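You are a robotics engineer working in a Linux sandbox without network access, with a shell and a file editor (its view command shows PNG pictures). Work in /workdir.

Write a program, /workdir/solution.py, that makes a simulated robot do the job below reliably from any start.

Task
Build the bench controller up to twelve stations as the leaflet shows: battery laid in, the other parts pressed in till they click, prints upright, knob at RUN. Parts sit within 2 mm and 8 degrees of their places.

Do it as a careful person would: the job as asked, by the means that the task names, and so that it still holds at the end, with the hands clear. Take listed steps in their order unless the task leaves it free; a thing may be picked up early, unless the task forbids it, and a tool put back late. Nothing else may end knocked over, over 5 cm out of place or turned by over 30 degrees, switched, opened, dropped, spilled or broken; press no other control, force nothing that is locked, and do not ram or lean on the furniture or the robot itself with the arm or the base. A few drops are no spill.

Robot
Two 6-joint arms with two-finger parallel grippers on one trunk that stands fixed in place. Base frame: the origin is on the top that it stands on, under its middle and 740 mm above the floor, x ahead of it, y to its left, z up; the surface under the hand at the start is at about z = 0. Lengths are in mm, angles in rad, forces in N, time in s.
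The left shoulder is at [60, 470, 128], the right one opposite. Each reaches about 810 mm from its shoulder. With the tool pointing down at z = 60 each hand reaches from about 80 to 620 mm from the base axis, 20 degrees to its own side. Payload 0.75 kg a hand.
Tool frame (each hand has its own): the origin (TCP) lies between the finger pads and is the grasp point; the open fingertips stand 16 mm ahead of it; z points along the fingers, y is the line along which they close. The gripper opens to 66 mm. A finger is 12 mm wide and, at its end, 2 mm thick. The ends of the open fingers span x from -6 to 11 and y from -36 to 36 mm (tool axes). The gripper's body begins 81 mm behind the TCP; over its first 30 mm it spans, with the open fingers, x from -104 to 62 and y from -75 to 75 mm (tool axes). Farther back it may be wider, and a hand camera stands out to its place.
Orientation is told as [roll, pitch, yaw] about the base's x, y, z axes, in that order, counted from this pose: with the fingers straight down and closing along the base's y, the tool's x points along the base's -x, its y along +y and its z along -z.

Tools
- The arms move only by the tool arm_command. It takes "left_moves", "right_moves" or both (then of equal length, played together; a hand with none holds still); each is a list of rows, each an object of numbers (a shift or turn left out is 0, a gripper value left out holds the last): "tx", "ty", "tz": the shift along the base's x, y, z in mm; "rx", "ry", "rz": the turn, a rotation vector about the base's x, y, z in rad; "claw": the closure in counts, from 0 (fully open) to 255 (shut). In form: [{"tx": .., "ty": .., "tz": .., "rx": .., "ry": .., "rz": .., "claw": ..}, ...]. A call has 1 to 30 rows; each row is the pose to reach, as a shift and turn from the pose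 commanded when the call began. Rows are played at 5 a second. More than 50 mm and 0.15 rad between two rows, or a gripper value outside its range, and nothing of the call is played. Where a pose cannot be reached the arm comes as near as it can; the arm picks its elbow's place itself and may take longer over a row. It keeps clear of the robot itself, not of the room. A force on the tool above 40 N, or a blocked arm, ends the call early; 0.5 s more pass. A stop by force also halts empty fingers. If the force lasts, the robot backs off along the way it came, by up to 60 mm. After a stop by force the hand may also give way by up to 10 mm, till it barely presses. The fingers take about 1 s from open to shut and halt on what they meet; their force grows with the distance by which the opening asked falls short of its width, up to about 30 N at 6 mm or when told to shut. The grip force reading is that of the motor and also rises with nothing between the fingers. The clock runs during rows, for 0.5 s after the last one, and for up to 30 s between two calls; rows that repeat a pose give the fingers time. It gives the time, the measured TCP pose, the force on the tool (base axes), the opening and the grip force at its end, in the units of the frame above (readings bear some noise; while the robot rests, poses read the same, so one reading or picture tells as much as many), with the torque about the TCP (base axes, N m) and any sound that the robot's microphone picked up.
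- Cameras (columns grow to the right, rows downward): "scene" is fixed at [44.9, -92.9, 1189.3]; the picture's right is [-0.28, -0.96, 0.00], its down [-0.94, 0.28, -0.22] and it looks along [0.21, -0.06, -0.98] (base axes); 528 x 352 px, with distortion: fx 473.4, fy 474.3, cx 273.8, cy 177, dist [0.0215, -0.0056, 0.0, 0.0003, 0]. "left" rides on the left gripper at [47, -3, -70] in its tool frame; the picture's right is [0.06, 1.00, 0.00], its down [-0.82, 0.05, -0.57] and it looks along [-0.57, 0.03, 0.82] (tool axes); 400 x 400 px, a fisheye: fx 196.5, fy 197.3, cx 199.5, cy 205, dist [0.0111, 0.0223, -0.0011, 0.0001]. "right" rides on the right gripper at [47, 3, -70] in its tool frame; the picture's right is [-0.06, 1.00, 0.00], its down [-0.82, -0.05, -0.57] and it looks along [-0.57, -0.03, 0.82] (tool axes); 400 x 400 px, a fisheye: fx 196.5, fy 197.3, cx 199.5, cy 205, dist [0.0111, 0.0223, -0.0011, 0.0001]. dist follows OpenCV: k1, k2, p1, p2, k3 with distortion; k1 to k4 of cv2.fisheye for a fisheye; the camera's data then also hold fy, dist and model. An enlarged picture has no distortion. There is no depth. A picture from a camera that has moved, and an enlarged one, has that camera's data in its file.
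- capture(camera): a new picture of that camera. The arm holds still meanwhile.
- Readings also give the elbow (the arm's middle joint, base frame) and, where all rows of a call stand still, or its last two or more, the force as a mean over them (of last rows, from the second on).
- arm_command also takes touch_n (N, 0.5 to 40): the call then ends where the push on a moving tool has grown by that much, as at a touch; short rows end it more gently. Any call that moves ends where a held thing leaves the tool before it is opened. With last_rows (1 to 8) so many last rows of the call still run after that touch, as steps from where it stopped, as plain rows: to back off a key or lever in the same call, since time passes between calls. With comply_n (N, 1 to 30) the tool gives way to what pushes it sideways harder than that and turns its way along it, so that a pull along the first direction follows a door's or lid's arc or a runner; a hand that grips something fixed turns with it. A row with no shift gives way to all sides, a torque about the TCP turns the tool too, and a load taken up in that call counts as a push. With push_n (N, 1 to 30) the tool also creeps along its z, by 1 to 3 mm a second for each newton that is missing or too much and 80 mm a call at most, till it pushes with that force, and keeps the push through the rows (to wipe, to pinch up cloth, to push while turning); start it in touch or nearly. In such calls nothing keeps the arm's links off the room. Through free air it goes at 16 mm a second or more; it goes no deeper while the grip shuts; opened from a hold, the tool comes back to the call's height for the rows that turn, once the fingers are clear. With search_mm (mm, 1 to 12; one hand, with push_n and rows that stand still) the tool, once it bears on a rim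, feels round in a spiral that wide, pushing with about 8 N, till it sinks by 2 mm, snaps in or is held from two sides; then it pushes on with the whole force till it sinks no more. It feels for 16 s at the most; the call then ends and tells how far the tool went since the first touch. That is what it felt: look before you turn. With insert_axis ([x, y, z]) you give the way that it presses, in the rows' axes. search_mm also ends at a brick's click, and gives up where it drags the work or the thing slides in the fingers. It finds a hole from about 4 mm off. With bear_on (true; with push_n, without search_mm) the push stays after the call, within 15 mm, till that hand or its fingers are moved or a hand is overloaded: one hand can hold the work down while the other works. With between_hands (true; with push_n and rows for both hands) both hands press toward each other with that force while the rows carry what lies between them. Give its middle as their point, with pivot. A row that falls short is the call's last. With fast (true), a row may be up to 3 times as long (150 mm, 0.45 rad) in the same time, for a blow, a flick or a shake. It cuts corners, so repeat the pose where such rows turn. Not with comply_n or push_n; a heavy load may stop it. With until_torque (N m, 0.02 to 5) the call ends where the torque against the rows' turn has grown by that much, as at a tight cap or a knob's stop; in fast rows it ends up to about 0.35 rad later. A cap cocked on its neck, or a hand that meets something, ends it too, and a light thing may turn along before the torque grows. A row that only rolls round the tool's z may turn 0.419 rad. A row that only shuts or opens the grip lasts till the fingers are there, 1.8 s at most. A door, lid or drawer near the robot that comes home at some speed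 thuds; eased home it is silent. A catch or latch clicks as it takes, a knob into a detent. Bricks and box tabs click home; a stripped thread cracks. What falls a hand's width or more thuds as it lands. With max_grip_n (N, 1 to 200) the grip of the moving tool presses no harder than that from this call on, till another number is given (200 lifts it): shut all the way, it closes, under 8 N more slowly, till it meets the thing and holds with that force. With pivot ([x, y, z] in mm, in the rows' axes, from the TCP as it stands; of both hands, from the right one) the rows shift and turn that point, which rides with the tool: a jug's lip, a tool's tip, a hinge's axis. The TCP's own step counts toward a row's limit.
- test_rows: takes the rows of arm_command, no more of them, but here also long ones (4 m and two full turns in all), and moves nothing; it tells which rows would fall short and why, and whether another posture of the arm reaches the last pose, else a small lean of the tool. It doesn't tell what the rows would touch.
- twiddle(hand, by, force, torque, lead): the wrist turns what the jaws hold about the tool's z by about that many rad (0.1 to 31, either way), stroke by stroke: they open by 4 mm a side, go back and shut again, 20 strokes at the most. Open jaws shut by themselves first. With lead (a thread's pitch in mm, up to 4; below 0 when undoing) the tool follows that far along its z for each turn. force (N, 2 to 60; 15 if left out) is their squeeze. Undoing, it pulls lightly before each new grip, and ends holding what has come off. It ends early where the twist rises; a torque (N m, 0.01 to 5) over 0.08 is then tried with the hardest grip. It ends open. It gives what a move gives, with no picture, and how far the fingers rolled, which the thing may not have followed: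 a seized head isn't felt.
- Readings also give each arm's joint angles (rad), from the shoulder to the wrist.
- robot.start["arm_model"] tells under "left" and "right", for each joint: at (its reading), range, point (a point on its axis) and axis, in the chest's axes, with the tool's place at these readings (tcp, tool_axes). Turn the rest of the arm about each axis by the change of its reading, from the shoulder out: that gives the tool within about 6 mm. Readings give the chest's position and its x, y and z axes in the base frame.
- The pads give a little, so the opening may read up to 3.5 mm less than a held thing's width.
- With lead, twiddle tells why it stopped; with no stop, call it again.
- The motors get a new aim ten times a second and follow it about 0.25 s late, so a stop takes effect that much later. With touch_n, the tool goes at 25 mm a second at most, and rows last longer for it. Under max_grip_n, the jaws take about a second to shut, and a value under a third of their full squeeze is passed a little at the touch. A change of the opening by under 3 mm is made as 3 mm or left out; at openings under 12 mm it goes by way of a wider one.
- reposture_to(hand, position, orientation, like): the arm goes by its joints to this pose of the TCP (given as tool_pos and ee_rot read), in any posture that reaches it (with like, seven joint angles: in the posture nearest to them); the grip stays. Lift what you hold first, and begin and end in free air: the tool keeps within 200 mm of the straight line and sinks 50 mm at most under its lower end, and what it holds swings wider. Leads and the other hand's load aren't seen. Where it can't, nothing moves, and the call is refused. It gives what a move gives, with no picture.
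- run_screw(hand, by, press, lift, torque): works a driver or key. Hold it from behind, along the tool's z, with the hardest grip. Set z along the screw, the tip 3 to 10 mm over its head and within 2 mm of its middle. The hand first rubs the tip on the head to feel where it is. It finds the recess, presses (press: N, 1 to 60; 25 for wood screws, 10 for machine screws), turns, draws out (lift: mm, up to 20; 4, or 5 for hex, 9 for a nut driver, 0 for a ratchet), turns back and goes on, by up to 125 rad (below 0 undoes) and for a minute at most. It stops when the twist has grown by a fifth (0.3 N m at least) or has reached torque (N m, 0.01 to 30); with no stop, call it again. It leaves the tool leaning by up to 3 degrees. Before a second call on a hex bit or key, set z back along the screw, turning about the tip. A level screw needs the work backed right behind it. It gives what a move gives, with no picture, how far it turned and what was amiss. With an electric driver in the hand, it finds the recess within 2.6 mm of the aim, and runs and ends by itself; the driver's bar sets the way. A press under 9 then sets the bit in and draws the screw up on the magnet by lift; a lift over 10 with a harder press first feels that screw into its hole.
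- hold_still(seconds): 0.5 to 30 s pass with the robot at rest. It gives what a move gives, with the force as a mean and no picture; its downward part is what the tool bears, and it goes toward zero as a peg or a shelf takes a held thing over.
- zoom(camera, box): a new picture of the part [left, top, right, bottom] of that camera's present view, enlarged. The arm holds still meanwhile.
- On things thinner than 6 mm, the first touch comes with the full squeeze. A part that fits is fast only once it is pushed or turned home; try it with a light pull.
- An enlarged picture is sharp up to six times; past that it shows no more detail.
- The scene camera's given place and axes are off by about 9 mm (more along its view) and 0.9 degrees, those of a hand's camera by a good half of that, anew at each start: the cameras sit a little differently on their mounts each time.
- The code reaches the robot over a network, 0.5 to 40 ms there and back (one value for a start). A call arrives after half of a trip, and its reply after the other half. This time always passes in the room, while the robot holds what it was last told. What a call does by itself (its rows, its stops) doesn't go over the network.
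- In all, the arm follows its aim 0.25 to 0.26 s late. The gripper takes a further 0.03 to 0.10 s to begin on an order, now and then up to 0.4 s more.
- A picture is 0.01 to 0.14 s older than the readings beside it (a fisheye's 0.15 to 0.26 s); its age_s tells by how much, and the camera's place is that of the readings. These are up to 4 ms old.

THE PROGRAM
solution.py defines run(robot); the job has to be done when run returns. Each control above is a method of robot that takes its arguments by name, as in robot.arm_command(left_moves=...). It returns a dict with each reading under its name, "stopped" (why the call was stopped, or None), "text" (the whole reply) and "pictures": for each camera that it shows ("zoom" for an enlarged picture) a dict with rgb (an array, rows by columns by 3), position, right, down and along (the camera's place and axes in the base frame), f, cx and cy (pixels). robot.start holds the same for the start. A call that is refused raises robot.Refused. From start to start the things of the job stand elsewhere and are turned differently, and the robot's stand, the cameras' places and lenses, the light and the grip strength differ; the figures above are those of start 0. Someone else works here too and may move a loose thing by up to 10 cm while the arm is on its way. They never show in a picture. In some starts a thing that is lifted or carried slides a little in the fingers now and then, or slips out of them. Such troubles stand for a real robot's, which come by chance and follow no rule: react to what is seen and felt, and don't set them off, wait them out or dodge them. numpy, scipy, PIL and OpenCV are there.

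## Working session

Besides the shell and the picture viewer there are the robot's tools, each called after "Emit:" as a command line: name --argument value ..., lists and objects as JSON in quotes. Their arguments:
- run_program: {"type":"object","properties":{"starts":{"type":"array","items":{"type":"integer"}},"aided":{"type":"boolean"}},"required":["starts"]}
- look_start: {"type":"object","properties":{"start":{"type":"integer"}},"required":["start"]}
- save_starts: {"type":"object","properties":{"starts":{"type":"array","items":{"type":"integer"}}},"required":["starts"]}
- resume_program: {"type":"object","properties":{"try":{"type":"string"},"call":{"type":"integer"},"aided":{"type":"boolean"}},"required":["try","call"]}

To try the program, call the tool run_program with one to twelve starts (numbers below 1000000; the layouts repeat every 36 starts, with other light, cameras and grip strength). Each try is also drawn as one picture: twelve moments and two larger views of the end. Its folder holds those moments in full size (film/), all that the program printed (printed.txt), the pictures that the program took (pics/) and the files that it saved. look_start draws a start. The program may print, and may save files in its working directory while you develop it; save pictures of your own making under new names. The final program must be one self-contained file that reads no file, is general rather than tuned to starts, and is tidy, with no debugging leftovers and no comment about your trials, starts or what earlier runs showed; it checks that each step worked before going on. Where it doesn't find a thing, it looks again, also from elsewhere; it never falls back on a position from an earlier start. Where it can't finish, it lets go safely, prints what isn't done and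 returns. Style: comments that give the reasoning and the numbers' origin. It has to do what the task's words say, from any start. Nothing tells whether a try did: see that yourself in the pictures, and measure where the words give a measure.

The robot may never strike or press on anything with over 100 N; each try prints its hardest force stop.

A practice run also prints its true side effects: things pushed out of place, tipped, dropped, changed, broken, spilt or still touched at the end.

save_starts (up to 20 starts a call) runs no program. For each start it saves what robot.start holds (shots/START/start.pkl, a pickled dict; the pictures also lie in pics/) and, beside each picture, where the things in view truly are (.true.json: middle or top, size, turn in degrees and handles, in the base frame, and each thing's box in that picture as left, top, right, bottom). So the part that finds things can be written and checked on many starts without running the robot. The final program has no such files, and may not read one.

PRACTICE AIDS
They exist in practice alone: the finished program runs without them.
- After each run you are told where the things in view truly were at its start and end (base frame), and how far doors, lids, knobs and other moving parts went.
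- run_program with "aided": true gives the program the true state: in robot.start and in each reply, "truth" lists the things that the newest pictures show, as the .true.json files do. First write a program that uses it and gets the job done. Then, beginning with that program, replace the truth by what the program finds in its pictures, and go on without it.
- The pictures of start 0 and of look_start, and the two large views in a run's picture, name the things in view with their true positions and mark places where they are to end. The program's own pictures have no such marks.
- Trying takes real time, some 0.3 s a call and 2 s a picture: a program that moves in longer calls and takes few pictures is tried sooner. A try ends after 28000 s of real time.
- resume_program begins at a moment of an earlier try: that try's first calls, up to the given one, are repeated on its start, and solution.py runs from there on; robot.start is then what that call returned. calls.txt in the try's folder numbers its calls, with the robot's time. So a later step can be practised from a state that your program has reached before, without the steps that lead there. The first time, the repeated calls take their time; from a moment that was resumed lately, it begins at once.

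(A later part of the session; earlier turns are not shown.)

```bash
cd /workdir && cat src/00_head.py src/22_parts.py src/60_bench.py
```

```text
"""Builds the twelve-station bench controller with two soft arms and their hand cameras."""
import copy
import itertools
import math

import cv2
import numpy as np
from scipy import ndimage

# ---------------------------------------------------------------------------------------------
# Geometry. Poses are 4 x 4 matrices; lengths are in mm and angles in rad.
# ---------------------------------------------------------------------------------------------

DEG = math.pi / 180
EX, EY, EZ = np.eye(3)


def turn(vector):
    """The rotation matrix of a rotation vector."""
    return cv2.Rodrigues(np.asarray(vector, float))[0]


def rotvec(R):
    """The rotation vector of a rotation matrix."""
    v = np.array([R[2, 1] - R[1, 2], R[0, 2] - R[2, 0], R[1, 0] - R[0, 1]]) / 2
    sine, cosine = np.linalg.norm(v), (R[0, 0] + R[1, 1] + R[2, 2] - 1) / 2
    if sine < 1e-4:
        return v if cosine > 0 else cv2.Rodrigues(np.array(R[:3, :3]))[0].ravel()
    return v * math.atan2(sine, cosine) / sine


def pose(p=(0, 0, 0), R=None):
    T = np.eye(4)
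    T[:3, 3] = p
    if R is not None:
        T[:3, :3] = R
    return T


def inv(T):
    return pose(-T[:3, 3] @ T[:3, :3], T[:3, :3].T)


def apply(T, points):
    return np.asarray(points) @ T[:3, :3].T + T[:3, 3]


def step(x):
    """The pose of six numbers: a shift and a rotation vector."""
    return pose(x[:3], turn(x[3:]))


def unstep(T):
    return np.concatenate([T[:3, 3], rotvec(T)])


def gap(A, B):
    """The shift and the rotation vector, in base axes, that take pose A to pose B."""
    return np.concatenate([B[:3, 3] - A[:3, 3], rotvec(B[:3, :3] @ A[:3, :3].T)])


def raised(T, height):
    return pose(EZ * height) @ T


def unit(v):
    v = np.asarray(v, float)
    return v / np.maximum(np.linalg.norm(v, axis=-1, keepdims=True), 1e-12)


def stiffness(sigmas, frame=np.eye(4)):
    """Weights (6 x 6) that hold a body to a pose with these spreads, given in another frame.

    frame is the body's pose in that other frame; the spreads are three shifts and three turns
    about its origin.
    """
    R, p = frame[:3, :3], frame[:3, 3]
    carry = np.block([[R, np.cross(p, R.T).T], [np.zeros((3, 3)), R]])
    return carry / np.asarray(sigmas, float)[:, None]


# ---------------------------------------------------------------------------------------------
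# The parts, as fitted to close pictures. A part's frame has the origin in the middle of its foot
# and, once it is fitted, the housing's axes.
# ---------------------------------------------------------------------------------------------

def on_side(outline, normal, distance):
    """An outline (to the right, up) on the upright face with this outward normal."""
    return outline @ np.array([np.cross(EZ, normal), EZ]) + normal * distance


def lathe(*rings):
    """A round body from its diameters at rising heights."""
    return [Solid(level(circle(0, 0, d0), z0), level(circle(0, 0, d1), z1))
            for (d0, z0), (d1, z1) in zip(rings, rings[1:]) if z1 > z0]


class Kind:
    """A kind of part.

    colour is its RGB as a share of the bench's. Each grip is the point that the fingertips pinch,
    the line that they close along, the width there, and a cost for the less handy ones. rests
    are the ways up that it can lie, and a round part may be fitted at any turn.
    """

    def __init__(self, name, shape, colour, grips, rests=(EZ, EX, -EX, EY, -EY, -EZ), is_round=False):
        self.name, self.shape, self.colour = name, shape, np.array(colour)
        self.grips, self.is_round = grips, is_round
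        self.rests = [self.lying(up) for up in rests]
        body = max(shape.solids, key=lambda solid: np.ptp(solid.corners, axis=0).min()).corners  # its thickest piece
        self.body_middle, self.body_size = (body.min(0) + body.max(0)) / 2, np.ptp(body, axis=0)

    def lying(self, up):
        """Its pose with that side up and its middle over the origin."""
        axis = unit(np.cross(up, EZ)) if abs(up[2]) < 1 else EX
        T = pose(R=turn(axis * math.acos(up[2]))) @ pose(-self.shape.middle)
        return raised(T, -apply(T, self.shape.corners)[:, 2].min())


# Fingertips stay 10 mm above a part's foot, which leaves 4 mm over its socket's rim.
MODULE = Kind(
    'module',
    Shape([prism(keyed(22, 44, 5), 0, 22, 0.4), prism(rect(0, -2.7, 15.6, 6), 20, 32, 0.7)],
          [Print(on_side(rect(side[0] * (7.05 * i - 12.1), 13.3, 1.7, 11.4), side, 11), DARKER, faint=True)
           for i in range(4) for side in (EX, -EX)]  # vents
          + [Print(level(rect(0, 9.4, 19, 13), 22), LIGHTER)]),  # label
    (0.28, 0.29, 0.33),
    [((0, -2.7, 24.5), EY, 6, 0), ((0, 0, 11), EY, 44, 0.1), ((0, -2.7, 16), EZ, 32, 0.8),
     ((0, -17.5, 11), EZ, 22, 2), ((0, 12, 11), EZ, 22, 1.2)],
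    rests=(EZ, EX, -EX, EY, -EY, unit((0, -10, -21.7)), unit((0, 10, -16.3))))  # upside down it leans on its fin
BLOCK = Shape(
    [prism(keyed(20, 16, 5), 0, 19, 0.3)],
    [Print(level(circle(x, -1.2, 5.8, 10), 19.5), np.zeros(3)) for x in (-4.1, 4.1)]  # screws
    + [Print(on_side(rect(x, 10.5, 4.4, 5.2), -EY, 8), DARKER) for x in (-4.1, 4.1)],  # wire holes
    spacing=1.8)
BLOCK_GRIPS = [((0, 0, 10), EY, 16, 0), ((0, -1, 10), EX, 20, 0.3)]
GREEN_BLOCK = Kind('green block', BLOCK, (0.32, 0.64, 0.44), BLOCK_GRIPS)
WHITE_BLOCK = Kind('white block', BLOCK, (0.8, 0.81, 0.87), BLOCK_GRIPS)
FUSE = Kind(
    'fuse carrier',
    Shape([prism(keyed(16, 30, 5), 0, 21, 0.4)],
          [Print(level(rect(-4.3, -1.6, 1.2, 5.7), 21), LIGHTER)], spacing=1.8),  # a letter's stem
    (0.33, 0.5, 0.96),
    [((0, 0, 11), EY, 30, 0), ((0, 0, 11), EX, 16, 0), ((0, 0, 10.5), EZ, 21, 0.3)])
LINK = Kind(
    'sensor link',
    Shape([prism(keyed(22, 16, 5), 0, 18.2, 0.4)],
          [Print(level(rect(x, -1.9, 1.1, 5.1), 18.2), DARKER) for x in (-7.6, -3.2, 4)],  # letters' stems
          spacing=1.8),
    (0.93, 0.55, 0.32),
    [((0, 0, 10), EY, 16, 0), ((0, -1, 10), EX, 22, 0.3)])
BATTERY = Kind(
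    'battery',
    Shape([prism(rect(0, -1.5, 25.9, 44.1), 0, 16.7, 0.5)],
          [Print(level(rect(0, 14, 24, 10.9), 17.6), (-1, -1, 0))],  # the black band by the studs
          screens=[prism(rect(-6.4, 22.5, 6, 3), 5.5, 11.5), prism(rect(6.4, 22.5, 8.6, 3), 4, 13)]),
    (0.85, 0.7, 0.28),
    [((0, -2, 10), EX, 26, 0), ((0, -13, 10), EX, 26, 2), ((0, 9, 10), EX, 26, 2), ((0, 0, 9), EY, 48, 3)])
CAP = Kind(
    'cap', Shape(lathe((17.6, 0), (17.6, 6), (24, 5), (24, 16), (22, 17))),
    (0.88, 0.31, 0.36),
    [((0, 0, 9), turn(EZ * k * 30 * DEG) @ EY, 24, 0) for k in range(6)],
    rests=(EZ, EX, -EZ), is_round=True)
KNOB = Kind(
    'knob',
    Shape([*lathe((41, 0), (41, 5), (36, 8)), prism(rect(0, 0, 10.4, 37.5), 5, 20, 2.2)],
          [Print(level(rect(0, 10.5, 2.5, 13.3), 20), LIGHTER)]),  # the pointer; RUN lies to the back
    (0.25, 0.26, 0.3),
    [((0, 0, 11.5), EX, 10.4, 0), ((0, 0, 12), EY, 37.5, 1.5)],
    rests=(EZ, -EZ))
COVER = Kind(
    'cover',
    Shape([prism(rect(0, 0, 215.5, 109.6), 0, 2, 0.3), prism(rect(0, 0, 33.9, 11.9), 1, 20, 1.4)],
          [Print(level(rect(35.4, 38.3, 121.4, 17.6), 2), (1, 0.5, -0.3))], spacing=4),  # yellow label
    (0.31, 0.47, 0.44),
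    [((0, 0, 6.5), EY, 12, 0), ((0, 0, 6.5), EX, 34, 5)],
    rests=(EZ,))


class Socket:
    """A part's place in the housing; it first meets the socket `depth` above that."""

    def __init__(self, name, kind, place, depth=SOCKET_DEPTH, snaps=True):
        self.name, self.kind, self.place, self.depth, self.snaps = name, kind, pose(place), depth, snaps


# The leaflet's steps 2 to 8, in order.
JOB = [*[Socket(f'bay {i + 1}', MODULE, (-26 + 30 * i, -36, 46)) for i in range(6)],
       *[Socket(f'terminal {i + 1}', GREEN_BLOCK, (-26 + 30 * i, -83, 58)) for i in range(6)],
       Socket('fuse', FUSE, (-56, -36, 46)),
       Socket('common terminal', WHITE_BLOCK, (-56, -83, 58)),
       Socket('sensor link', LINK, (-110, 3, 68)),
       Socket('battery', BATTERY, (-110, 66.5, 68), snaps=False),
       Socket('cap 1', CAP, (-110, -44, 68), depth=5),
       Socket('cap 2', CAP, (-110, -86, 68), depth=5),
       Socket('knob', KNOB, (88, 58, 79), depth=9),
       Socket('cover', COVER, (34.3, -52.3, 80.5), depth=5)]


# ---------------------------------------------------------------------------------------------
# Getting about. One arm works at a time, while the other is parked.
# ---------------------------------------------------------------------------------------------

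# Places of the housing to look at, from how far, and with what lean of the tool in degrees.
CALIBRATION_VIEWS = [(0, 0, 220, 0), (0, 0, 150, 25), (-60, -60, 100, 0), (40, 40, 110, 35),
                     (60, -60, 100, 20), (-80, 40, 120, 40), (0, -40, 90, 0), (0, 0, 130, 30)]


def effort(a, b):
    """Roughly the seconds that a move between two sets of joint values takes."""
    return np.linalg.norm((a - b) * [2.2, 2.2, 2, 1.4, 1.4, 1.4])


def leaning(lean, spacing):
    """The tool's axes at a lean, for all bearings and rolls so many degrees apart."""
    return [turn(turn(EZ * bearing * DEG) @ EX * lean * DEG) @ turn(EZ * roll * DEG) @ DOWN
            for bearing in range(0, 360 if lean else 1, spacing) for roll in range(0, 360, spacing)]


class Bench:
    """The two arms, what is known of the things around them, and moving and looking among these."""

    def __init__(self, robot):
        self.robot = robot
        self.arms = [Arm(robot, 'left'), Arm(robot, 'right')]
        self.calibration, self.parts = None, []
        self.shunned = []  # places where a part could not be put down
        self.leaflet = pose(EY * 190, turn(EX * LEAFLET_SLOPE))  # taken as close till it is seen

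    @property
    def housing(self):
        return self.calibration.housing

    def is_over_housing(self, point):
        return (2 * np.abs(apply(inv(self.housing), point)[:2]) < HOUSING_SIZE).all()

    def room(self, without=None, hollow=False):
        boxes = fixture_boxes([apply(arm.stand, arm.shoulder) for arm in self.arms])
        if self.calibration:
            boxes += housing_boxes(self.housing, self.leaflet, hollow)
        return Room(boxes + [box(place, solid.corners) for solid, place in self.part_solids(without)])

    def part_solids(self, without=None):
        return [(solid, part.T) for part in self.parts if part is not without for solid in part.kind.shape.solids]

    def blockers(self, arm, picture, point, radius, without=None):
        """What hides some of the ball around a point in the arm's picture."""
        solids = arm.fingers() + self.part_solids(without) + [(solid, self.housing) for solid in HOUSING.screens]
        return [(solid, place) for solid, place in solids
                if solid.hides(apply(inv(place), [point]), apply(inv(place), picture.camera[:3, 3]), radius)[0]]

    @staticmethod
    def leeway(arm, q, room, hand):
        """How far the hand (points in the gripper's frame) and the forearm are from anything."""
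        points, (_, joints, _) = apply(arm.gripper(q), hand), arm.links(q)
        forearm = room.distances(np.linspace(joints[2], joints[3], 8)).min() - 35
        return min(room.clearance(points), points[:, 2].min(), forearm)

    def route(self, arm, goal, room, hand):
        """The lowest of some ways to the goal that is clear; None if none is."""
        def ways():
            yield []
            for a, b in sorted(itertools.product((20, 70, 120, 180), repeat=2), key=sum):
                yield [arm.lifted(start, a), arm.lifted(goal, b)]
            for a, b in itertools.product((120, 30), repeat=2):
                yield [arm.lifted(start, a), *[np.r_[q[0], PARKED[1:5], q[5]] for q in (start, goal)],
                       arm.lifted(goal, b)]

        def is_clear(q, margin):
            tips = arm.gripper(q)[:3, 3]  # the given ends may be nearer to things than the margin
            return self.leeway(arm, q, room, hand) > min(
                margin, *[free - 3 + margin * np.linalg.norm((tips - end)[:2]) / 150 for end, free in ends])

        start = arm.q
        ends = [(arm.gripper(q)[:3, 3], self.leeway(arm, q, room, hand)) for q in (start, goal)]
        for margin in (22, 11):  # the arm cuts corners by up to a centimetre
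            for way in ways():
                stops = [start, *way, goal]
                if all(is_clear(q, margin) for a, b in zip(stops, stops[1:]) for q in arm.between(a, b, 25)):
                    return stops[1:]
        return None

    def travel(self, arm, goal, opening=FULL_OPENING, retries=2):
        """Goes to these joint readings with what it holds, or else with the fingers so far open."""
        for other in self.arms:
            if other is not arm and not other.is_parked():
                self.park(other)
        room, hand = self.room(arm.part), [BODY_POINTS]
        if arm.part:
            hand.append(apply(inv(arm.grasp), arm.part.hull))
        # Beside a wall there is no room to open the fingers, so that waits till the hand has arrived.
        keep = arm.part or (opening > arm.opening and self.leeway(arm, arm.q, room, finger_points(opening)) < 5)
        way = self.route(arm, goal, room, np.vstack([*hand, finger_points(arm.opening if keep else opening)]))
        if way is None:
            arm.awkward.append(goal)
            raise Setback(f'no clear way for the {arm.side} arm')
        try:
            arm.move(way, opening=None if keep else opening)
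        except Setback:
            # A long move can stray by the few mm that are left to full stretch; the rest is then shorter.
            if arm.reply['stopped'] or 'stretched' not in arm.reply['text'] or not retries:
                raise
            self.travel(arm, goal, opening, retries - 1)
        if keep and not arm.part:
            arm.set_fingers(opening)

    def hover(self, arm, q, height, opening=FULL_OPENING):
        """Travels to that height over the fingertips' place at q."""
        known = len(arm.awkward)
        arm.awkward.append(q)  # till the hand has got there
        self.travel(arm, arm.lifted(q, height), opening)
        del arm.awkward[known:]

    def park(self, arm):
        goal = np.r_[PARKED[:5], np.clip(arm.q[5], -1.5, 1.5)]
        way = self.route(arm, goal, self.room(), np.vstack([BODY_POINTS, finger_points(arm.opening)]))
        arm.move(way or [arm.lifted(arm.q, 120), np.r_[arm.q[0], goal[1:]], goal])

    def viewpoints(self, arm, point, distance, leans, without=None):
        """Joint readings at which the tool points at a place from that far and the camera sees it."""
        room, options = self.room(without), []
        hand = np.vstack([BODY_POINTS, finger_points(FULL_OPENING)])
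        for lean in leans:
            for R in leaning(lean, 45):
                q = arm.solve(pose(point - R[:, 2] * distance, R))
                if q is not None:
                    options.append((effort(arm.q, q) + 0.02 * abs(lean - leans[0]) + 2 * arm.reluctance(q), q))
        for _, q in sorted(options, key=lambda option: option[0]):
            eye = arm.camera(q)[:3, 3]
            if (self.leeway(arm, q, room, hand) > 25
                    and not room.hides([point + unit(eye - point) * 22], eye, grow=6)[0]):
                yield q

    def overlook(self, arm, point, distance, places):
        """Goes to the viewpoint for a point from which most of these places show; False if none."""
        room = self.room()
        options = list(itertools.islice(self.viewpoints(arm, point, distance, (0, 20, 35, 50)), 30))
        if options:
            self.travel(arm, max(options, key=lambda q: math.sqrt(arm.sees(q, places, room, 14).sum())
                                 - 0.5 * effort(arm.q, q)))
        return bool(options)

    def first_sight(self):
        """The housing's rough pose by the scene camera or, if an arm hides it there, by a hand's."""
        data = self.robot.capture(camera='scene')['pictures']['scene']
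        fit = find_housing(Picture(data, stated_camera(data)))
        for height, arm in itertools.product((260, 200), self.arms):
            if fit.support < 0.33:  # a wrong fit finds a fifth of the edges at most
                across = turn(EX * -arm.sign * 30 * DEG) @ turn(EZ * -arm.sign * 90 * DEG) @ DOWN
                self.travel(arm, arm.reach(pose((330, 0.7 * height * arm.sign, height), across)))
                fit = find_housing(arm.look_wide(), arm.fingers())
                note('lookout', arm, fit.edges and fit.edges.picture, fit)
        if fit.support < 0.33:
            raise Setback('the housing was not found')
        return fit.T

    def sight_housing(self, arm, point, radius, reach):
        """Looks at the housing around a point and adds that to the calibration, if it shows well."""
        picture, blockers = arm.look(point, radius), arm.fingers()
        hold, scale = stiffness([20] * 3 + [0.1] * 3), picture.scale_at(point)
        rough = fit_edges(picture, HOUSING_OUTLINE, self.housing, hold, reach * scale, blockers)
        fit = fit_edges(picture, HOUSING, rough.T, hold, 2.5 * scale, blockers)
        if fit.support < 0.6:
            fit = fit_edges(picture, HOUSING, find_housing(picture, blockers).T, hold, 3, blockers)
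        note('housing', arm, picture, fit)
        if fit.support < 0.6 or fit.count < 120:
            return False
        self.calibration.add(arm, picture, fit)
        return True

    def sight_fingers(self, arm):
        picture = arm.zoom((100, 130, 300, 330))
        picture.camera = arm.mount
        arm.bench_colour = np.percentile(picture.rgb.reshape(-1, 3), 75, axis=0)
        fit = find_fingers(picture, arm.opening)
        note('fingers', arm, picture, fit)
        if fit.support > 0.8:
            self.calibration.add(arm, picture, fit, of_fingers=True)
        return fit.support > 0.8

    def calibrate_arm(self, arm):
        found = 0
        for x, roll in itertools.product((330, 430), (0, 1, 2, -1, -2)):  # till bare bench is behind them
            if found < 2:
                self.travel(arm, arm.reach(pose((x, 470 * arm.sign, 110), turn(EZ * roll) @ DOWN)))
                found += self.sight_fingers(arm)
        postures = []
        for x, y, distance, lean in CALIBRATION_VIEWS * 2:
            point = apply(self.housing, (x, y, RIM_Z))
            options = list(itertools.islice(self.viewpoints(arm, point, distance, (lean, lean + 20)), 40))
            if options:  # the more the postures differ, the better the joints' errors are told apart
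                self.travel(arm, max(options, key=lambda q: min([np.linalg.norm(q - p) for p in postures], default=0)
                                     - 0.2 * effort(arm.q, q)))
                if self.sight_housing(arm, point, 0.56 * (distance + 90), reach=30 if len(postures) < 2 else 8):
                    postures.append(arm.q)
            if len(postures) == len(CALIBRATION_VIEWS):
                break
        if len(postures) < 3:
            raise Setback(f'the {arm.side} camera does not show the housing well enough')

    def get_ready(self):
        """Calibrates both arms on the housing and finds the leaflet."""
        # The hand that is further over on its own side goes first, out of the other's way.
        for arm in sorted(self.arms, key=lambda arm: -arm.sign * arm.gripper()[1, 3]):
            self.park(arm)
        self.calibration, views = Calibration(self.arms, self.first_sight()), []
        for arm in self.arms:
            self.calibrate_arm(arm)
            before_leaflet = apply(self.housing, box_points((-240, 170, 60), (240, 200, 100), 20))
            self.overlook(arm, before_leaflet.mean(0), 240, before_leaflet)
            views.append((arm.look_wide(), arm.fingers()))
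            note('leaflet', arm, views[-1][0])
        self.leaflet = find_leaflet(views, self.housing)
```

```bash
cd /workdir && cat src/65_scout.py src/70_plan.py
```

```text
# ---------------------------------------------------------------------------------------------
# Finding the loose parts with the hand cameras.
# ---------------------------------------------------------------------------------------------

class Part:
    """A part that has been seen; socket is where it has been fitted, if it has.

    It is astray while it is known neither to lie flat on the bench at T nor to sit in a socket.
    """

    def __init__(self, kind, T, doubt=12):
        self.kind, self.socket, self.astray = kind, None, False
        self.hull = box_points(kind.shape.corners.min(0), kind.shape.corners.max(0), 12)
        self.put(T, doubt)

    def put(self, T, doubt=12):
        """It has just come to lie within so many mm of there, so earlier pictures no longer count."""
        self.T, self.doubt, self.guesses, self.views, self.lead = T, doubt, [T], [], 0.0

    @property
    def middle(self):
        return apply(self.T, self.kind.shape.middle)

    def same(self, A, B):
        """Whether two poses are one way of lying."""
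        shape, columns = self.kind.shape, [2] if self.kind.is_round else [0, 1, 2]
        return (np.linalg.norm(apply(A, shape.middle) - apply(B, shape.middle)) < 5
                and np.abs(A[:3, columns] - B[:3, columns]).max() < 0.3)

    def weigh(self, picture, blockers):
        """Takes the pose that best explains all its pictures; returns the fit in this new one.

        Several ways of lying can look alike from one side; lead is the best one's margin.
        """
        self.views = self.views[-3:] + [(picture, blockers)]
        reach = max(self.doubt, self.kind.shape.radius / 4)  # long edges still fit when a fit has slid along them
        found = find_part(picture, self.kind, self.middle * [1, 1, 0], reach, blockers)
        tried, ranking = [], []
        for T in [fit.T for fit in found[:5]] + self.guesses:
            if not any(self.same(T, other) for other in tried):
                tried.append(T)
                fits = [fit_lying(view, self.kind, T, hiding) for view, hiding in self.views]
                ranking.append((sum(map(evidence, fits)), fits[-1]))
        ranking.sort(key=lambda entry: -entry[0])
        score, best = ranking[0]
        self.lead = score - max([s for s, fit in ranking if not self.same(fit.T, best.T)], default=0)
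        self.T, self.doubt, self.guesses = best.T, 6, [fit.T for _, fit in ranking[:5]]
        return best


class Scout:
    """Searches the bench for parts and keeps the bench's list of them up to date."""

    KINDS = [COVER, BATTERY, LINK, CAP, FUSE, GREEN_BLOCK, MODULE, KNOB, WHITE_BLOCK]

    def __init__(self, bench):
        self.bench = bench

    def missing(self):
        """The kinds of which fewer are known than the job takes."""
        return [kind for kind in self.KINDS if sum(part.kind is kind for part in self.bench.parts)
                < sum(socket.kind is kind for socket in JOB)]

    def in_range(self, points):
        """Which points are in reach on the bench, which is 1.4 m wide with the housing in its middle."""
        x, y, _ = apply(inv(self.bench.housing), points).T
        reach = np.min([np.linalg.norm(points - arm.shoulder, axis=1) for arm in self.bench.arms], 0)
        return (np.abs(x) < 650) & (y < 330) & (points[:, 0] > 0) & (reach < 720)

    def arms_for(self, point):
        """The arms, the better placed first; changing arms takes time, so the one at work is favoured."""
        return sorted(self.bench.arms, key=lambda arm: np.linalg.norm(point - arm.shoulder) + 150 * arm.is_parked())

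    def survey(self, distance, start, radius=math.inf):
        """Scans the bench around start from that far, till nothing is missing or all of it is seen."""
        bench = self.bench
        cells = level(np.array(list(itertools.product(range(10, 720, 25), range(-825, 826, 25)))), 10)
        cells = cells[self.in_range(cells) & (bench.room().distances(cells).min(0) > 12)
                      & (np.linalg.norm((cells - start)[:, :2], axis=1) < radius)]
        while len(cells) and self.missing():
            # Next comes the place with the most unseen bench around it, and not far to go.
            apart = np.linalg.norm(cells[:, None] - cells, axis=2)
            start = cells[np.argmax(np.sqrt((apart < 0.7 * distance).sum(1)) - np.linalg.norm(cells - start, axis=1) / 90)]
            try:
                nearby = cells[np.linalg.norm(cells - start, axis=1) < 1.5 * distance]
                arm = next((arm for arm in self.arms_for(start) if bench.overlook(arm, start, distance, nearby)), None)
                unseen = self.sweep(arm, cells) if arm else cells
            except Setback as setback:
                print(f'Passing over a view: {setback}.')
                unseen = cells
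            cells = unseen if len(unseen) < len(cells) else cells[np.linalg.norm(cells - start, axis=1) > 55]

    def sweep(self, arm, cells):
        """Scans all the cells that show from where the arm is; returns the others."""
        left = arm.sees(arm.q, cells, self.bench.room(), 14)
        unseen, radius = cells[~left], 0.55 * arm.camera()[2, 3]
        while left.any():
            todo = cells[left]
            point = todo[(np.linalg.norm(todo[:, None] - todo, axis=2) < radius).sum(1).argmax()]
            picture = self.scan(arm, point, radius)
            left &= ~picture.holds(picture.pixels(cells), 16) & (cells != point).any(1)
        return unseen

    def scan(self, arm, point, radius):
        """Takes a wide picture around a point, and a close one of each new spot of a part's colour."""
        picture = arm.look(point, radius)
        plane, count = pose((*point[:2], 10)), round(1.8 * radius)
        view, inside = top_view(picture, plane, (2 * count, 2 * count), 0.5)
        across = np.arange(count) * 2 + 1 - count
        grid = apply(plane, np.dstack([*np.meshgrid(across, across), np.zeros((count, count))]))
        inside[inside] = self.in_range(grid[inside])

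        def bare():
            seen = inside.copy()
            seen[inside] = arm.sees(arm.q, grid[inside], self.bench.room(), 5)
            return seen

        seen = bare()
        if seen.sum() > 2000:
            arm.bench_colour = picture.bench = np.percentile(view[seen], 70, axis=0)
        note('scan', arm, picture, point=point, radius=radius)
        for kind in self.KINDS:
            # Any part may have been moved here, but the white one has too many lookalikes to try them all.
            if kind is not WHITE_BLOCK or kind in self.missing():
                for spot in spots(view, seen, picture.bench, kind):
                    if seen[spot] and self.identify(arm, kind, grid[spot]):
                        seen = bare()
        return picture

    def identify(self, arm, kind, point):
        """Adds the part that lies at this point, if one of that colour does."""
        reach = 8 + 0.25 * kind.shape.radius
        radius = kind.shape.radius + reach
        picture = arm.look(point, radius + 10)
        blockers = self.bench.blockers(arm, picture, point, radius)
        rivals = [Part(k, pose(point * [1, 1, 0]) @ k.rests[0], reach)
                  for k in ([MODULE, KNOB] if kind is MODULE else [kind])]
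        fit, part = max(((part.weigh(picture, blockers), part) for part in rivals),
                        key=lambda entry: evidence(entry[0]))
        is_new = shows(fit, part.kind) and self.bench.room().clearance(part.middle * [[1, 1, 1], [1, 1, 0]]) > 3
        note('identify', arm, picture, fit, name=part.kind.name, point=point, ok=is_new, lead=part.lead, ev=evidence(fit))
        if is_new:
            self.bench.parts.append(part)
        return is_new

    def check(self, arm, part):
        """Looks at a known part from where the arm is; False if it doesn't show there."""
        point, radius = part.middle, part.kind.shape.radius + part.doubt + 2
        picture = arm.look(point, radius + 8)
        trial = copy.copy(part)
        fit = trial.weigh(picture, self.bench.blockers(arm, picture, point, radius, part))
        note('check', arm, picture, fit, name=part.kind.name, point=point, ok=shows(fit, part.kind), lead=trial.lead, ev=evidence(fit))
        if not shows(fit, part.kind):
            return False
        vars(part).update(vars(trial))
        return True

    def change_sides(self, arm, options, point, cameras):
        """Goes to the viewpoint that shows a point from the side least like these cameras', but not flatly."""
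        def merit(q):
            side = unit(arm.camera(q)[:3, 3] - point)
            return (min([np.linalg.norm(side - unit(camera[:3, 3] - point)) for camera in cameras] + [0.9])
                    - 2 * max(0.7 - side[2], 0) - 0.08 * effort(arm.q, q) - arm.reluctance(q))

        self.bench.travel(arm, max(options, key=merit))

    def examine(self, part):
        """Looks at a part from a new side; it is astray if it doesn't show twice."""
        point, cameras, misses = part.middle, [view.camera for view, _ in part.views], 0
        for arm, distance in itertools.product(self.arms_for(point), (55, 100, 160)):
            options = list(self.bench.viewpoints(arm, point, distance + part.kind.shape.radius, (0, 20, 40), part))
            if options and misses < 2:
                self.change_sides(arm, options, point, cameras)
                if self.check(arm, part):
                    return
                cameras.append(arm.camera())
                misses += 1
        part.astray = True
        raise Setback(f'the {part.kind.name} is not where it was')

    def ring(self, point, radius, count=6, without=None):
        """So many views of the ball around a point, from all round."""
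        bench, views = self.bench, []
        aim = np.r_[point[:2], max(point[2], RIM_Z) if bench.is_over_housing(point) else point[2]]
        arm, options = max(((arm, list(bench.viewpoints(arm, aim, 25 + radius, (0, 20, 35)))) for arm in bench.arms),
                           key=lambda entry: min(len(entry[1]), 20) - entry[0].is_parked())
        if len(options) < count:
            raise Setback('the place cannot be seen from enough sides')
        while len(views) < count:
            self.change_sides(arm, options, point, [view.camera for view, _ in views])
            picture = arm.look(point, radius)
            note('ring', arm, picture, point=point, radius=radius)
            views.append((picture, bench.blockers(arm, picture, point, radius, without)))
        return views

    def rummage(self, kind, point):
        """Adds the part that lies astray within 75 mm of a point, if one of that kind does."""
        room = self.bench.room(hollow=True)
        centre = np.r_[point[:2], 78 if self.bench.is_over_housing(point) else 34]
        volume = Volume(self.ring(centre, 85), kind, room, centre, (75, 75, 34), 2)
        for spot in volume.spots():
            fits = find_tumbled(self.ring(spot, kind.shape.radius + 40), kind, room, spot)
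            part = Part(kind, fits[0].T)
            trace('rummage', kind.name, centre, spot, '%.2f' % volume.likely.max(), part.middle, 'ev %.0f' % sum(map(evidence, fits)), sum(shows(fit, kind) for fit in fits)); [note('tumbled', None, fit.edges.picture, fit, name=kind.name) for fit in fits[:1] if fit.edges]
            if sum(shows(fit, kind) for fit in fits) >= 3 and room.clearance(part.middle[None]) > 0:
                part.astray = True
                self.bench.parts.append(part)
                return

    def search(self, kind, start, radius, distance):
        """Looks for a missing part within a radius of start, on the bench and in and beside the housing."""
        tiles = apply(self.bench.housing, list(itertools.product((-175, -95, 0, 95, 175), (-55, 55), [0])))
        steps = [lambda: self.survey(distance, start, radius), lambda: self.rummage(kind, start)]
        if self.bench.is_over_housing(start):
            steps.reverse()
        steps += [lambda tile=tile: self.rummage(kind, tile)
                  for tile in sorted(tiles, key=lambda tile: math.dist(tile[:2], start[:2]))
                  if math.dist(tile[:2], start[:2]) < radius]
        for look in steps:
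            try:
                if kind in self.missing():
                    look()
            except Setback as setback:
                print(f'Passing over a view: {setback}.')


# ---------------------------------------------------------------------------------------------
# Planning. A part that lies on its side, or beyond the reach of the arm that can fit it, is put
# down on a free spot and gripped anew. The cheapest chain of such carries is searched for.
# ---------------------------------------------------------------------------------------------

HANDY = 370  # how far from its shoulder's axis an arm can lean its hand all ways
HOVER = 50  # the height from which a hand comes straight down on a part or a socket


class Grasp:
    """A way to hold a part: T is the gripper's pose in the part's frame, and width what it grips.

    The pads give by 3.5 mm, so as a rule the fingers may shut 4 mm further than that.
    """

    def __init__(self, T, width, cost, narrowest=None):
        self.T, self.width, self.cost, self.narrowest = T, width, cost, narrowest or width - 4


def spare_grips(kind):
    """Grips all over a part's body, for getting it out of a tight place."""
    middle, size = kind.body_middle, kind.body_size
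    return [(middle + size * shares, axis, size @ axis, 0.5 + 6 * np.linalg.norm(shares))
            for axis in (EX, EY, EZ) for shares in itertools.product((-0.3, 0, 0.3), repeat=3)
            if 10 < size @ axis < 50 and axis @ shares == 0]


def grasps(kind, grips):
    """Each grip from all round.

    With 28 steps a part is stood up by leaning the hand 4/7 of a quarter turn toward its camera
    and then 3/7 toward its bulky side, which both just clear the bench.
    """
    for (point, axis, width, cost), sign, k in itertools.product(grips, (1, -1), range(28)):
        top = EZ - axis * axis[2]
        z = turn(axis * k * 2 * math.pi / 28) @ (-EZ if top.any() else EX)
        # A leaning fingertip dips by its corner, so it is set that much higher.
        T = pose(point + top * 2.5 * math.hypot(*z[:2]), np.c_[np.cross(sign * axis, z), sign * axis, z])
        fingers = apply(T, finger_points(width + 0.5))
        if not any(solid.contains(fingers).any() for solid in kind.shape.solids):
            yield Grasp(T, width, cost)


def rough_grasps(part):
    """Grasps across a part's middle and ends from any side, 7 mm under the top of its body.

    As the fingers shut, the part turns square to them or is held by its edges, which will do for
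    getting it into the open. The steps are fine since the hand may have just a few degrees of play.
    """
    middle, size = part.kind.body_middle, part.kind.body_size
    height = apply(part.T, middle)[2] + max(np.abs(part.T[2, :3]) @ size / 2 - 7, 0)
    strip = level(np.mgrid[-5:6:5, -40:41].reshape(2, -1).T, 0)  # what the shutting fingertips sweep
    for share, bearing in itertools.product((-0.25, 0, 0.25), range(0, 360, 6)):
        x, y, _ = apply(part.T, middle + share * size * np.eye(3)[size.argmax()])
        T = inv(part.T) @ pose((x, y, height), turn(EZ * bearing * DEG) @ DOWN)
        met = strip[np.any([solid.contains(apply(T, strip)) for solid in part.kind.shape.solids], 0), 1]
        width = 2 * np.abs(met).max(initial=0) + 1
        if not 10 < width < 54 or abs(met.min() + met.max()) > 2:  # pinched at a corner, it would shoot out
            continue
        cost = 2 + 4 * abs(share) + 15 * (1 - np.abs(T[:3, 1]).max())
        for skew, lean in itertools.product(np.arange(-24, 25, 4) * DEG, np.arange(-48, 49, 4) * DEG):
            uneven = abs(skew) * width  # how much higher one fingertip is than the other
            if uneven < 9:
                yield Grasp(T @ pose(EZ * uneven / 4, turn(EX * skew) @ turn(EY * lean)), width, cost, narrowest=4)


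class Carry:
    """One arm takes a part and lets it go at the target pose; `fits` if that is in its socket."""

    def __init__(self, part, arm, grasp, target, fits):
        self.part, self.arm, self.grasp, self.target, self.fits = part, arm, grasp, target, fits


class Planner:
    """Plans for one part, with all else standing as it does now."""

    REGRIP_COST = 3.0

    def __init__(self, bench, part):
        grips = part.kind.grips + (spare_grips(part.kind) if part.astray else [])
        self.bench, self.part, self.holds = bench, part, list(itertools.product(bench.arms, grasps(part.kind, grips)))
        self.room, self.inside = bench.room(part), bench.room(part, hollow=True)

    def opening(self, grasp, T, fitting=False):
        """A cost for how tight it is around the fingers at pose T, and how far they should open."""
        options = []
        for spare in (8, 5) if fitting else (18, 12, 7, 3):
            opening = np.clip(grasp.width + spare, 15, FULL_OPENING)  # under 12 mm they go by way of a wider one
            closing = np.linspace(-EY, EY, 23) * opening / 2  # no thin wall may come between the fingers
            fingers = apply(T @ grasp.T, np.vstack([finger_points(opening), closing + 5 * EX, closing - 5 * EX]))
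            free = min((self.inside if T[2, 3] > 45 else self.room).clearance(fingers), fingers[:, 2].min())
            options.append((0.6 * max(4 - free, 0) + 60 / spare ** 2 if free > 0 else math.inf, opening))
            if free > 4:
                break
        return min(options)

    def rate(self, arm, grasp, T, fitting=False):
        """The cost of holding the part so at pose T; infinite if that can't be done."""
        G = T @ grasp.T
        tilt = math.acos(np.clip(-G[2, 2], -1, 1))
        q = arm.solve(G) if tilt < (45 if fitting else 60) * DEG else None
        if q is None or arm.solve(raised(G, 25 if fitting else 8)) is None:
            return math.inf
        body = min(self.bench.leeway(arm, q, self.room, BODY_POINTS),
                   self.room.clearance(apply(raised(G, HOVER), BODY_POINTS)))
        if body < 4:
            return math.inf
        # A nearly stretched elbow or a nearly straight wrist makes the arm clumsy.
        return (grasp.cost + arm.reluctance(q) + (9 if fitting else 1) * tilt ** 2 + 10 * G[2, 1] ** 2
                + 0.1 * max(22 - body, 0) + (10 if fitting else 4) * max(0.8 - q[2], 0) + 6 * max(0.55 - q[4], 0)
                + 20 * max(0.1 - min(*(q - JOINTS_LOW), *(JOINTS_HIGH - q)), 0)
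                + self.opening(grasp, T, fitting)[0])

    def costs(self, poses, fitting=False):
        """The cost of each hold (columns) at each pose (rows)."""
        return np.reshape([self.rate(*hold, T, fitting) for T in poses for hold in self.holds],
                          (len(poses), len(self.holds)))

    def free_spots(self, shared):
        """Roomy places on the bench: two that are handy for each arm, and so many that both reach."""
        cells = level(np.mgrid[70:581:15, -690:691:15].reshape(2, -1).T, 12)
        free = self.room.distances(cells).min(0) - self.part.kind.shape.radius
        for spot in self.bench.shunned:
            free = np.minimum(free, np.linalg.norm(cells - spot, axis=1) - 60)
        usable = (free > 15) & (np.abs(apply(inv(self.bench.housing), cells)[:, 0]) < 560)
        cells, spots = cells[usable] * [1, 1, 0], []
        appeal = np.minimum(free[usable], 70) - 0.02 * np.linalg.norm(cells - self.part.middle, axis=1)
        left, right = (np.linalg.norm((cells - arm.shoulder)[:, :2], axis=1) for arm in self.bench.arms)
        for count, drawback in ((shared, 0.5 * np.maximum(left, right)),
                                (2, 0.3 * np.abs(left - HANDY)), (2, 0.3 * np.abs(right - HANDY))):
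            merit = appeal - drawback
            for _ in range(min(count, len(cells))):
                spots.append(cells[merit.argmax()])
                merit[np.linalg.norm(cells - spots[-1], axis=1) < 270 / count] = -math.inf
        return spots

    @staticmethod
    def stages(spots, rests):
        return [pose(spot, turn(EZ * yaw * DEG)) @ rest for spot in spots for rest in rests for yaw in range(0, 360, 30)]

    def cheapest(self, total, targets, seats=0):
        """The carry with the least total cost, or None; the first so many targets are in the socket."""
        if math.isinf(total.min(initial=math.inf)):
            return None
        target, hold = np.unravel_index(total.argmin(), total.shape)
        trace('plan cost %.1f' % total.min())
        return Carry(self.part, *self.holds[hold], targets[target], fits=target < seats)

    def plan(self, socket):
        """The first carry on the cheapest way into the socket; None if there is no way."""
        kind, seat = self.part.kind, self.bench.housing @ socket.place
        seats = [seat @ pose(R=turn(EZ * yaw * DEG)) for yaw in range(0, 360 if kind.is_round else 1, 30)]
        take, fit = self.costs([self.part.T]), self.costs(seats, fitting=True)
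        if math.isinf(take.min()):
            return None
        spots, targets, put = self.free_spots(shared=5), seats, self.costs([])
        # More stopovers are weighed only while the best way so far is a poor one. A round part
        # would roll off if it were laid on its side.
        for rests, good_enough in (([], 5), (kind.rests[:1], 25), ([] if kind.is_round else kind.rests[1:], 0)):
            stages = self.stages(spots, rests)
            targets, put, onward = targets + stages, np.vstack([put, self.costs(stages)]), fit
            for _ in range(3):
                from_stage = (put + onward.min(0)).min(1, keepdims=True)
                onward = np.vstack([fit, put + self.REGRIP_COST + from_stage])
            if (take + onward).min() < good_enough:
                break
        return self.cheapest(take + onward, targets, len(seats))

    def set_aside(self):
        """A carry to any free spot, best with the part upright; None if there is none."""
        take, rests = self.costs([self.part.T])[0], self.part.kind.rests
        if math.isinf(take.min()):  # in a rough grasp it is put down the same way up
            self.holds = list(itertools.product(self.bench.arms, rough_grasps(self.part)))
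            take, rests = self.costs([self.part.T])[0], [max(rests, key=lambda T: T[2, :3] @ self.part.T[2, :3])]
        best = np.argsort(take)[:min(np.isfinite(take).sum(), 40)]
        self.holds = [self.holds[i] for i in best]
        stages = self.stages(self.free_spots(shared=2), rests)
        lying = np.reshape([T[2, 2] < 0.9 for T in stages], (-1, 1))
        return self.cheapest(take[best] + self.costs(stages) + self.REGRIP_COST * lying, stages)

    def way_out(self):
        """A function that tells for places how far (mm) the part has to slide to lie handy and in the open."""
        cells = level(np.mgrid[0:700:10, -800:800:10].reshape(2, -1).T, 12)
        free, radius = self.room.distances(cells).min(0), self.part.kind.shape.radius
        reach = np.min([np.linalg.norm((cells - arm.shoulder)[:, :2], axis=1) for arm in self.bench.arms], 0)
        field = np.where((free > radius + 15) & (np.abs(reach - HANDY) < 190), 0, 1e4).reshape(70, 160)
        toll = np.interp(free / radius, [0.2, 0.5, 1], [200, 15, 10]).reshape(70, 160)  # narrows count longer
        for _ in range(60):
            field = np.minimum(field, ndimage.minimum_filter(field, 3) + toll)
        return lambda places: ndimage.map_coordinates(field, (places[:, :2] / 10 + [0, 80]).T, order=1, mode='nearest')

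    def shove(self):
        """A push with shut fingertips that gets the part out of a tight place.

        It returns an arm and its joint readings at every 10 mm of the push, or None.
        """
        bench, middle, hull = self.bench, self.part.middle * [1, 1, 0], apply(self.part.T, self.part.hull)
        hand, crowded, way_out = np.vstack([BODY_POINTS, finger_points(0)]), bench.room(), self.way_out()
        attitudes = [(lean, R) for lean in (0, 15, 25, 32, 40, 48) for R in leaning(lean, 15)]
        best_merit, best, tightest = -math.inf, None, min(self.room.clearance(hull), 4) - 1
        for angle in range(0, 360, 15):
            way = bench.housing[:3, :3] @ turn(EZ * angle * DEG) @ EX
            shifts = itertools.takewhile(lambda shift: self.room.clearance(hull + shift) > tightest,
                                         np.outer(range(0, 81, 10), way))
            gains = way_out(middle[None]) - way_out(middle + list(shifts))
            if max(gains) < 12:
                continue
            # The fingers come down 18 mm behind the part, so their first 10 mm move nothing.
            behind, gains = middle + way * (((hull - middle) @ way).min() - 18) + EZ * 12, [0, *gains]
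            for arm, (lean, R), aside in itertools.product(bench.arms, attitudes, (0, -9, 9)):
                path, free, start = [], 12, behind + np.array([-way[1], way[0], 0]) * aside
                for k, gain in enumerate(gains):
                    q = arm.solve(pose(start + way * 10 * k, R))
                    free = 0 if q is None else min(free, bench.leeway(arm, q, self.room if k else crowded, hand))
                    ease = 4 * free - 0.4 * lean - 3 * abs(aside)  # pushed off its middle, it mostly turns
                    if free < 2 or max(gains) + ease < best_merit:
                        break
                    path = [*path, q]
                    merit = gain + ease - 10 * arm.reluctance(path[0])
                    if gain > 12 and merit > best_merit:
                        best_merit, best = merit, (arm, path)
        return best
```

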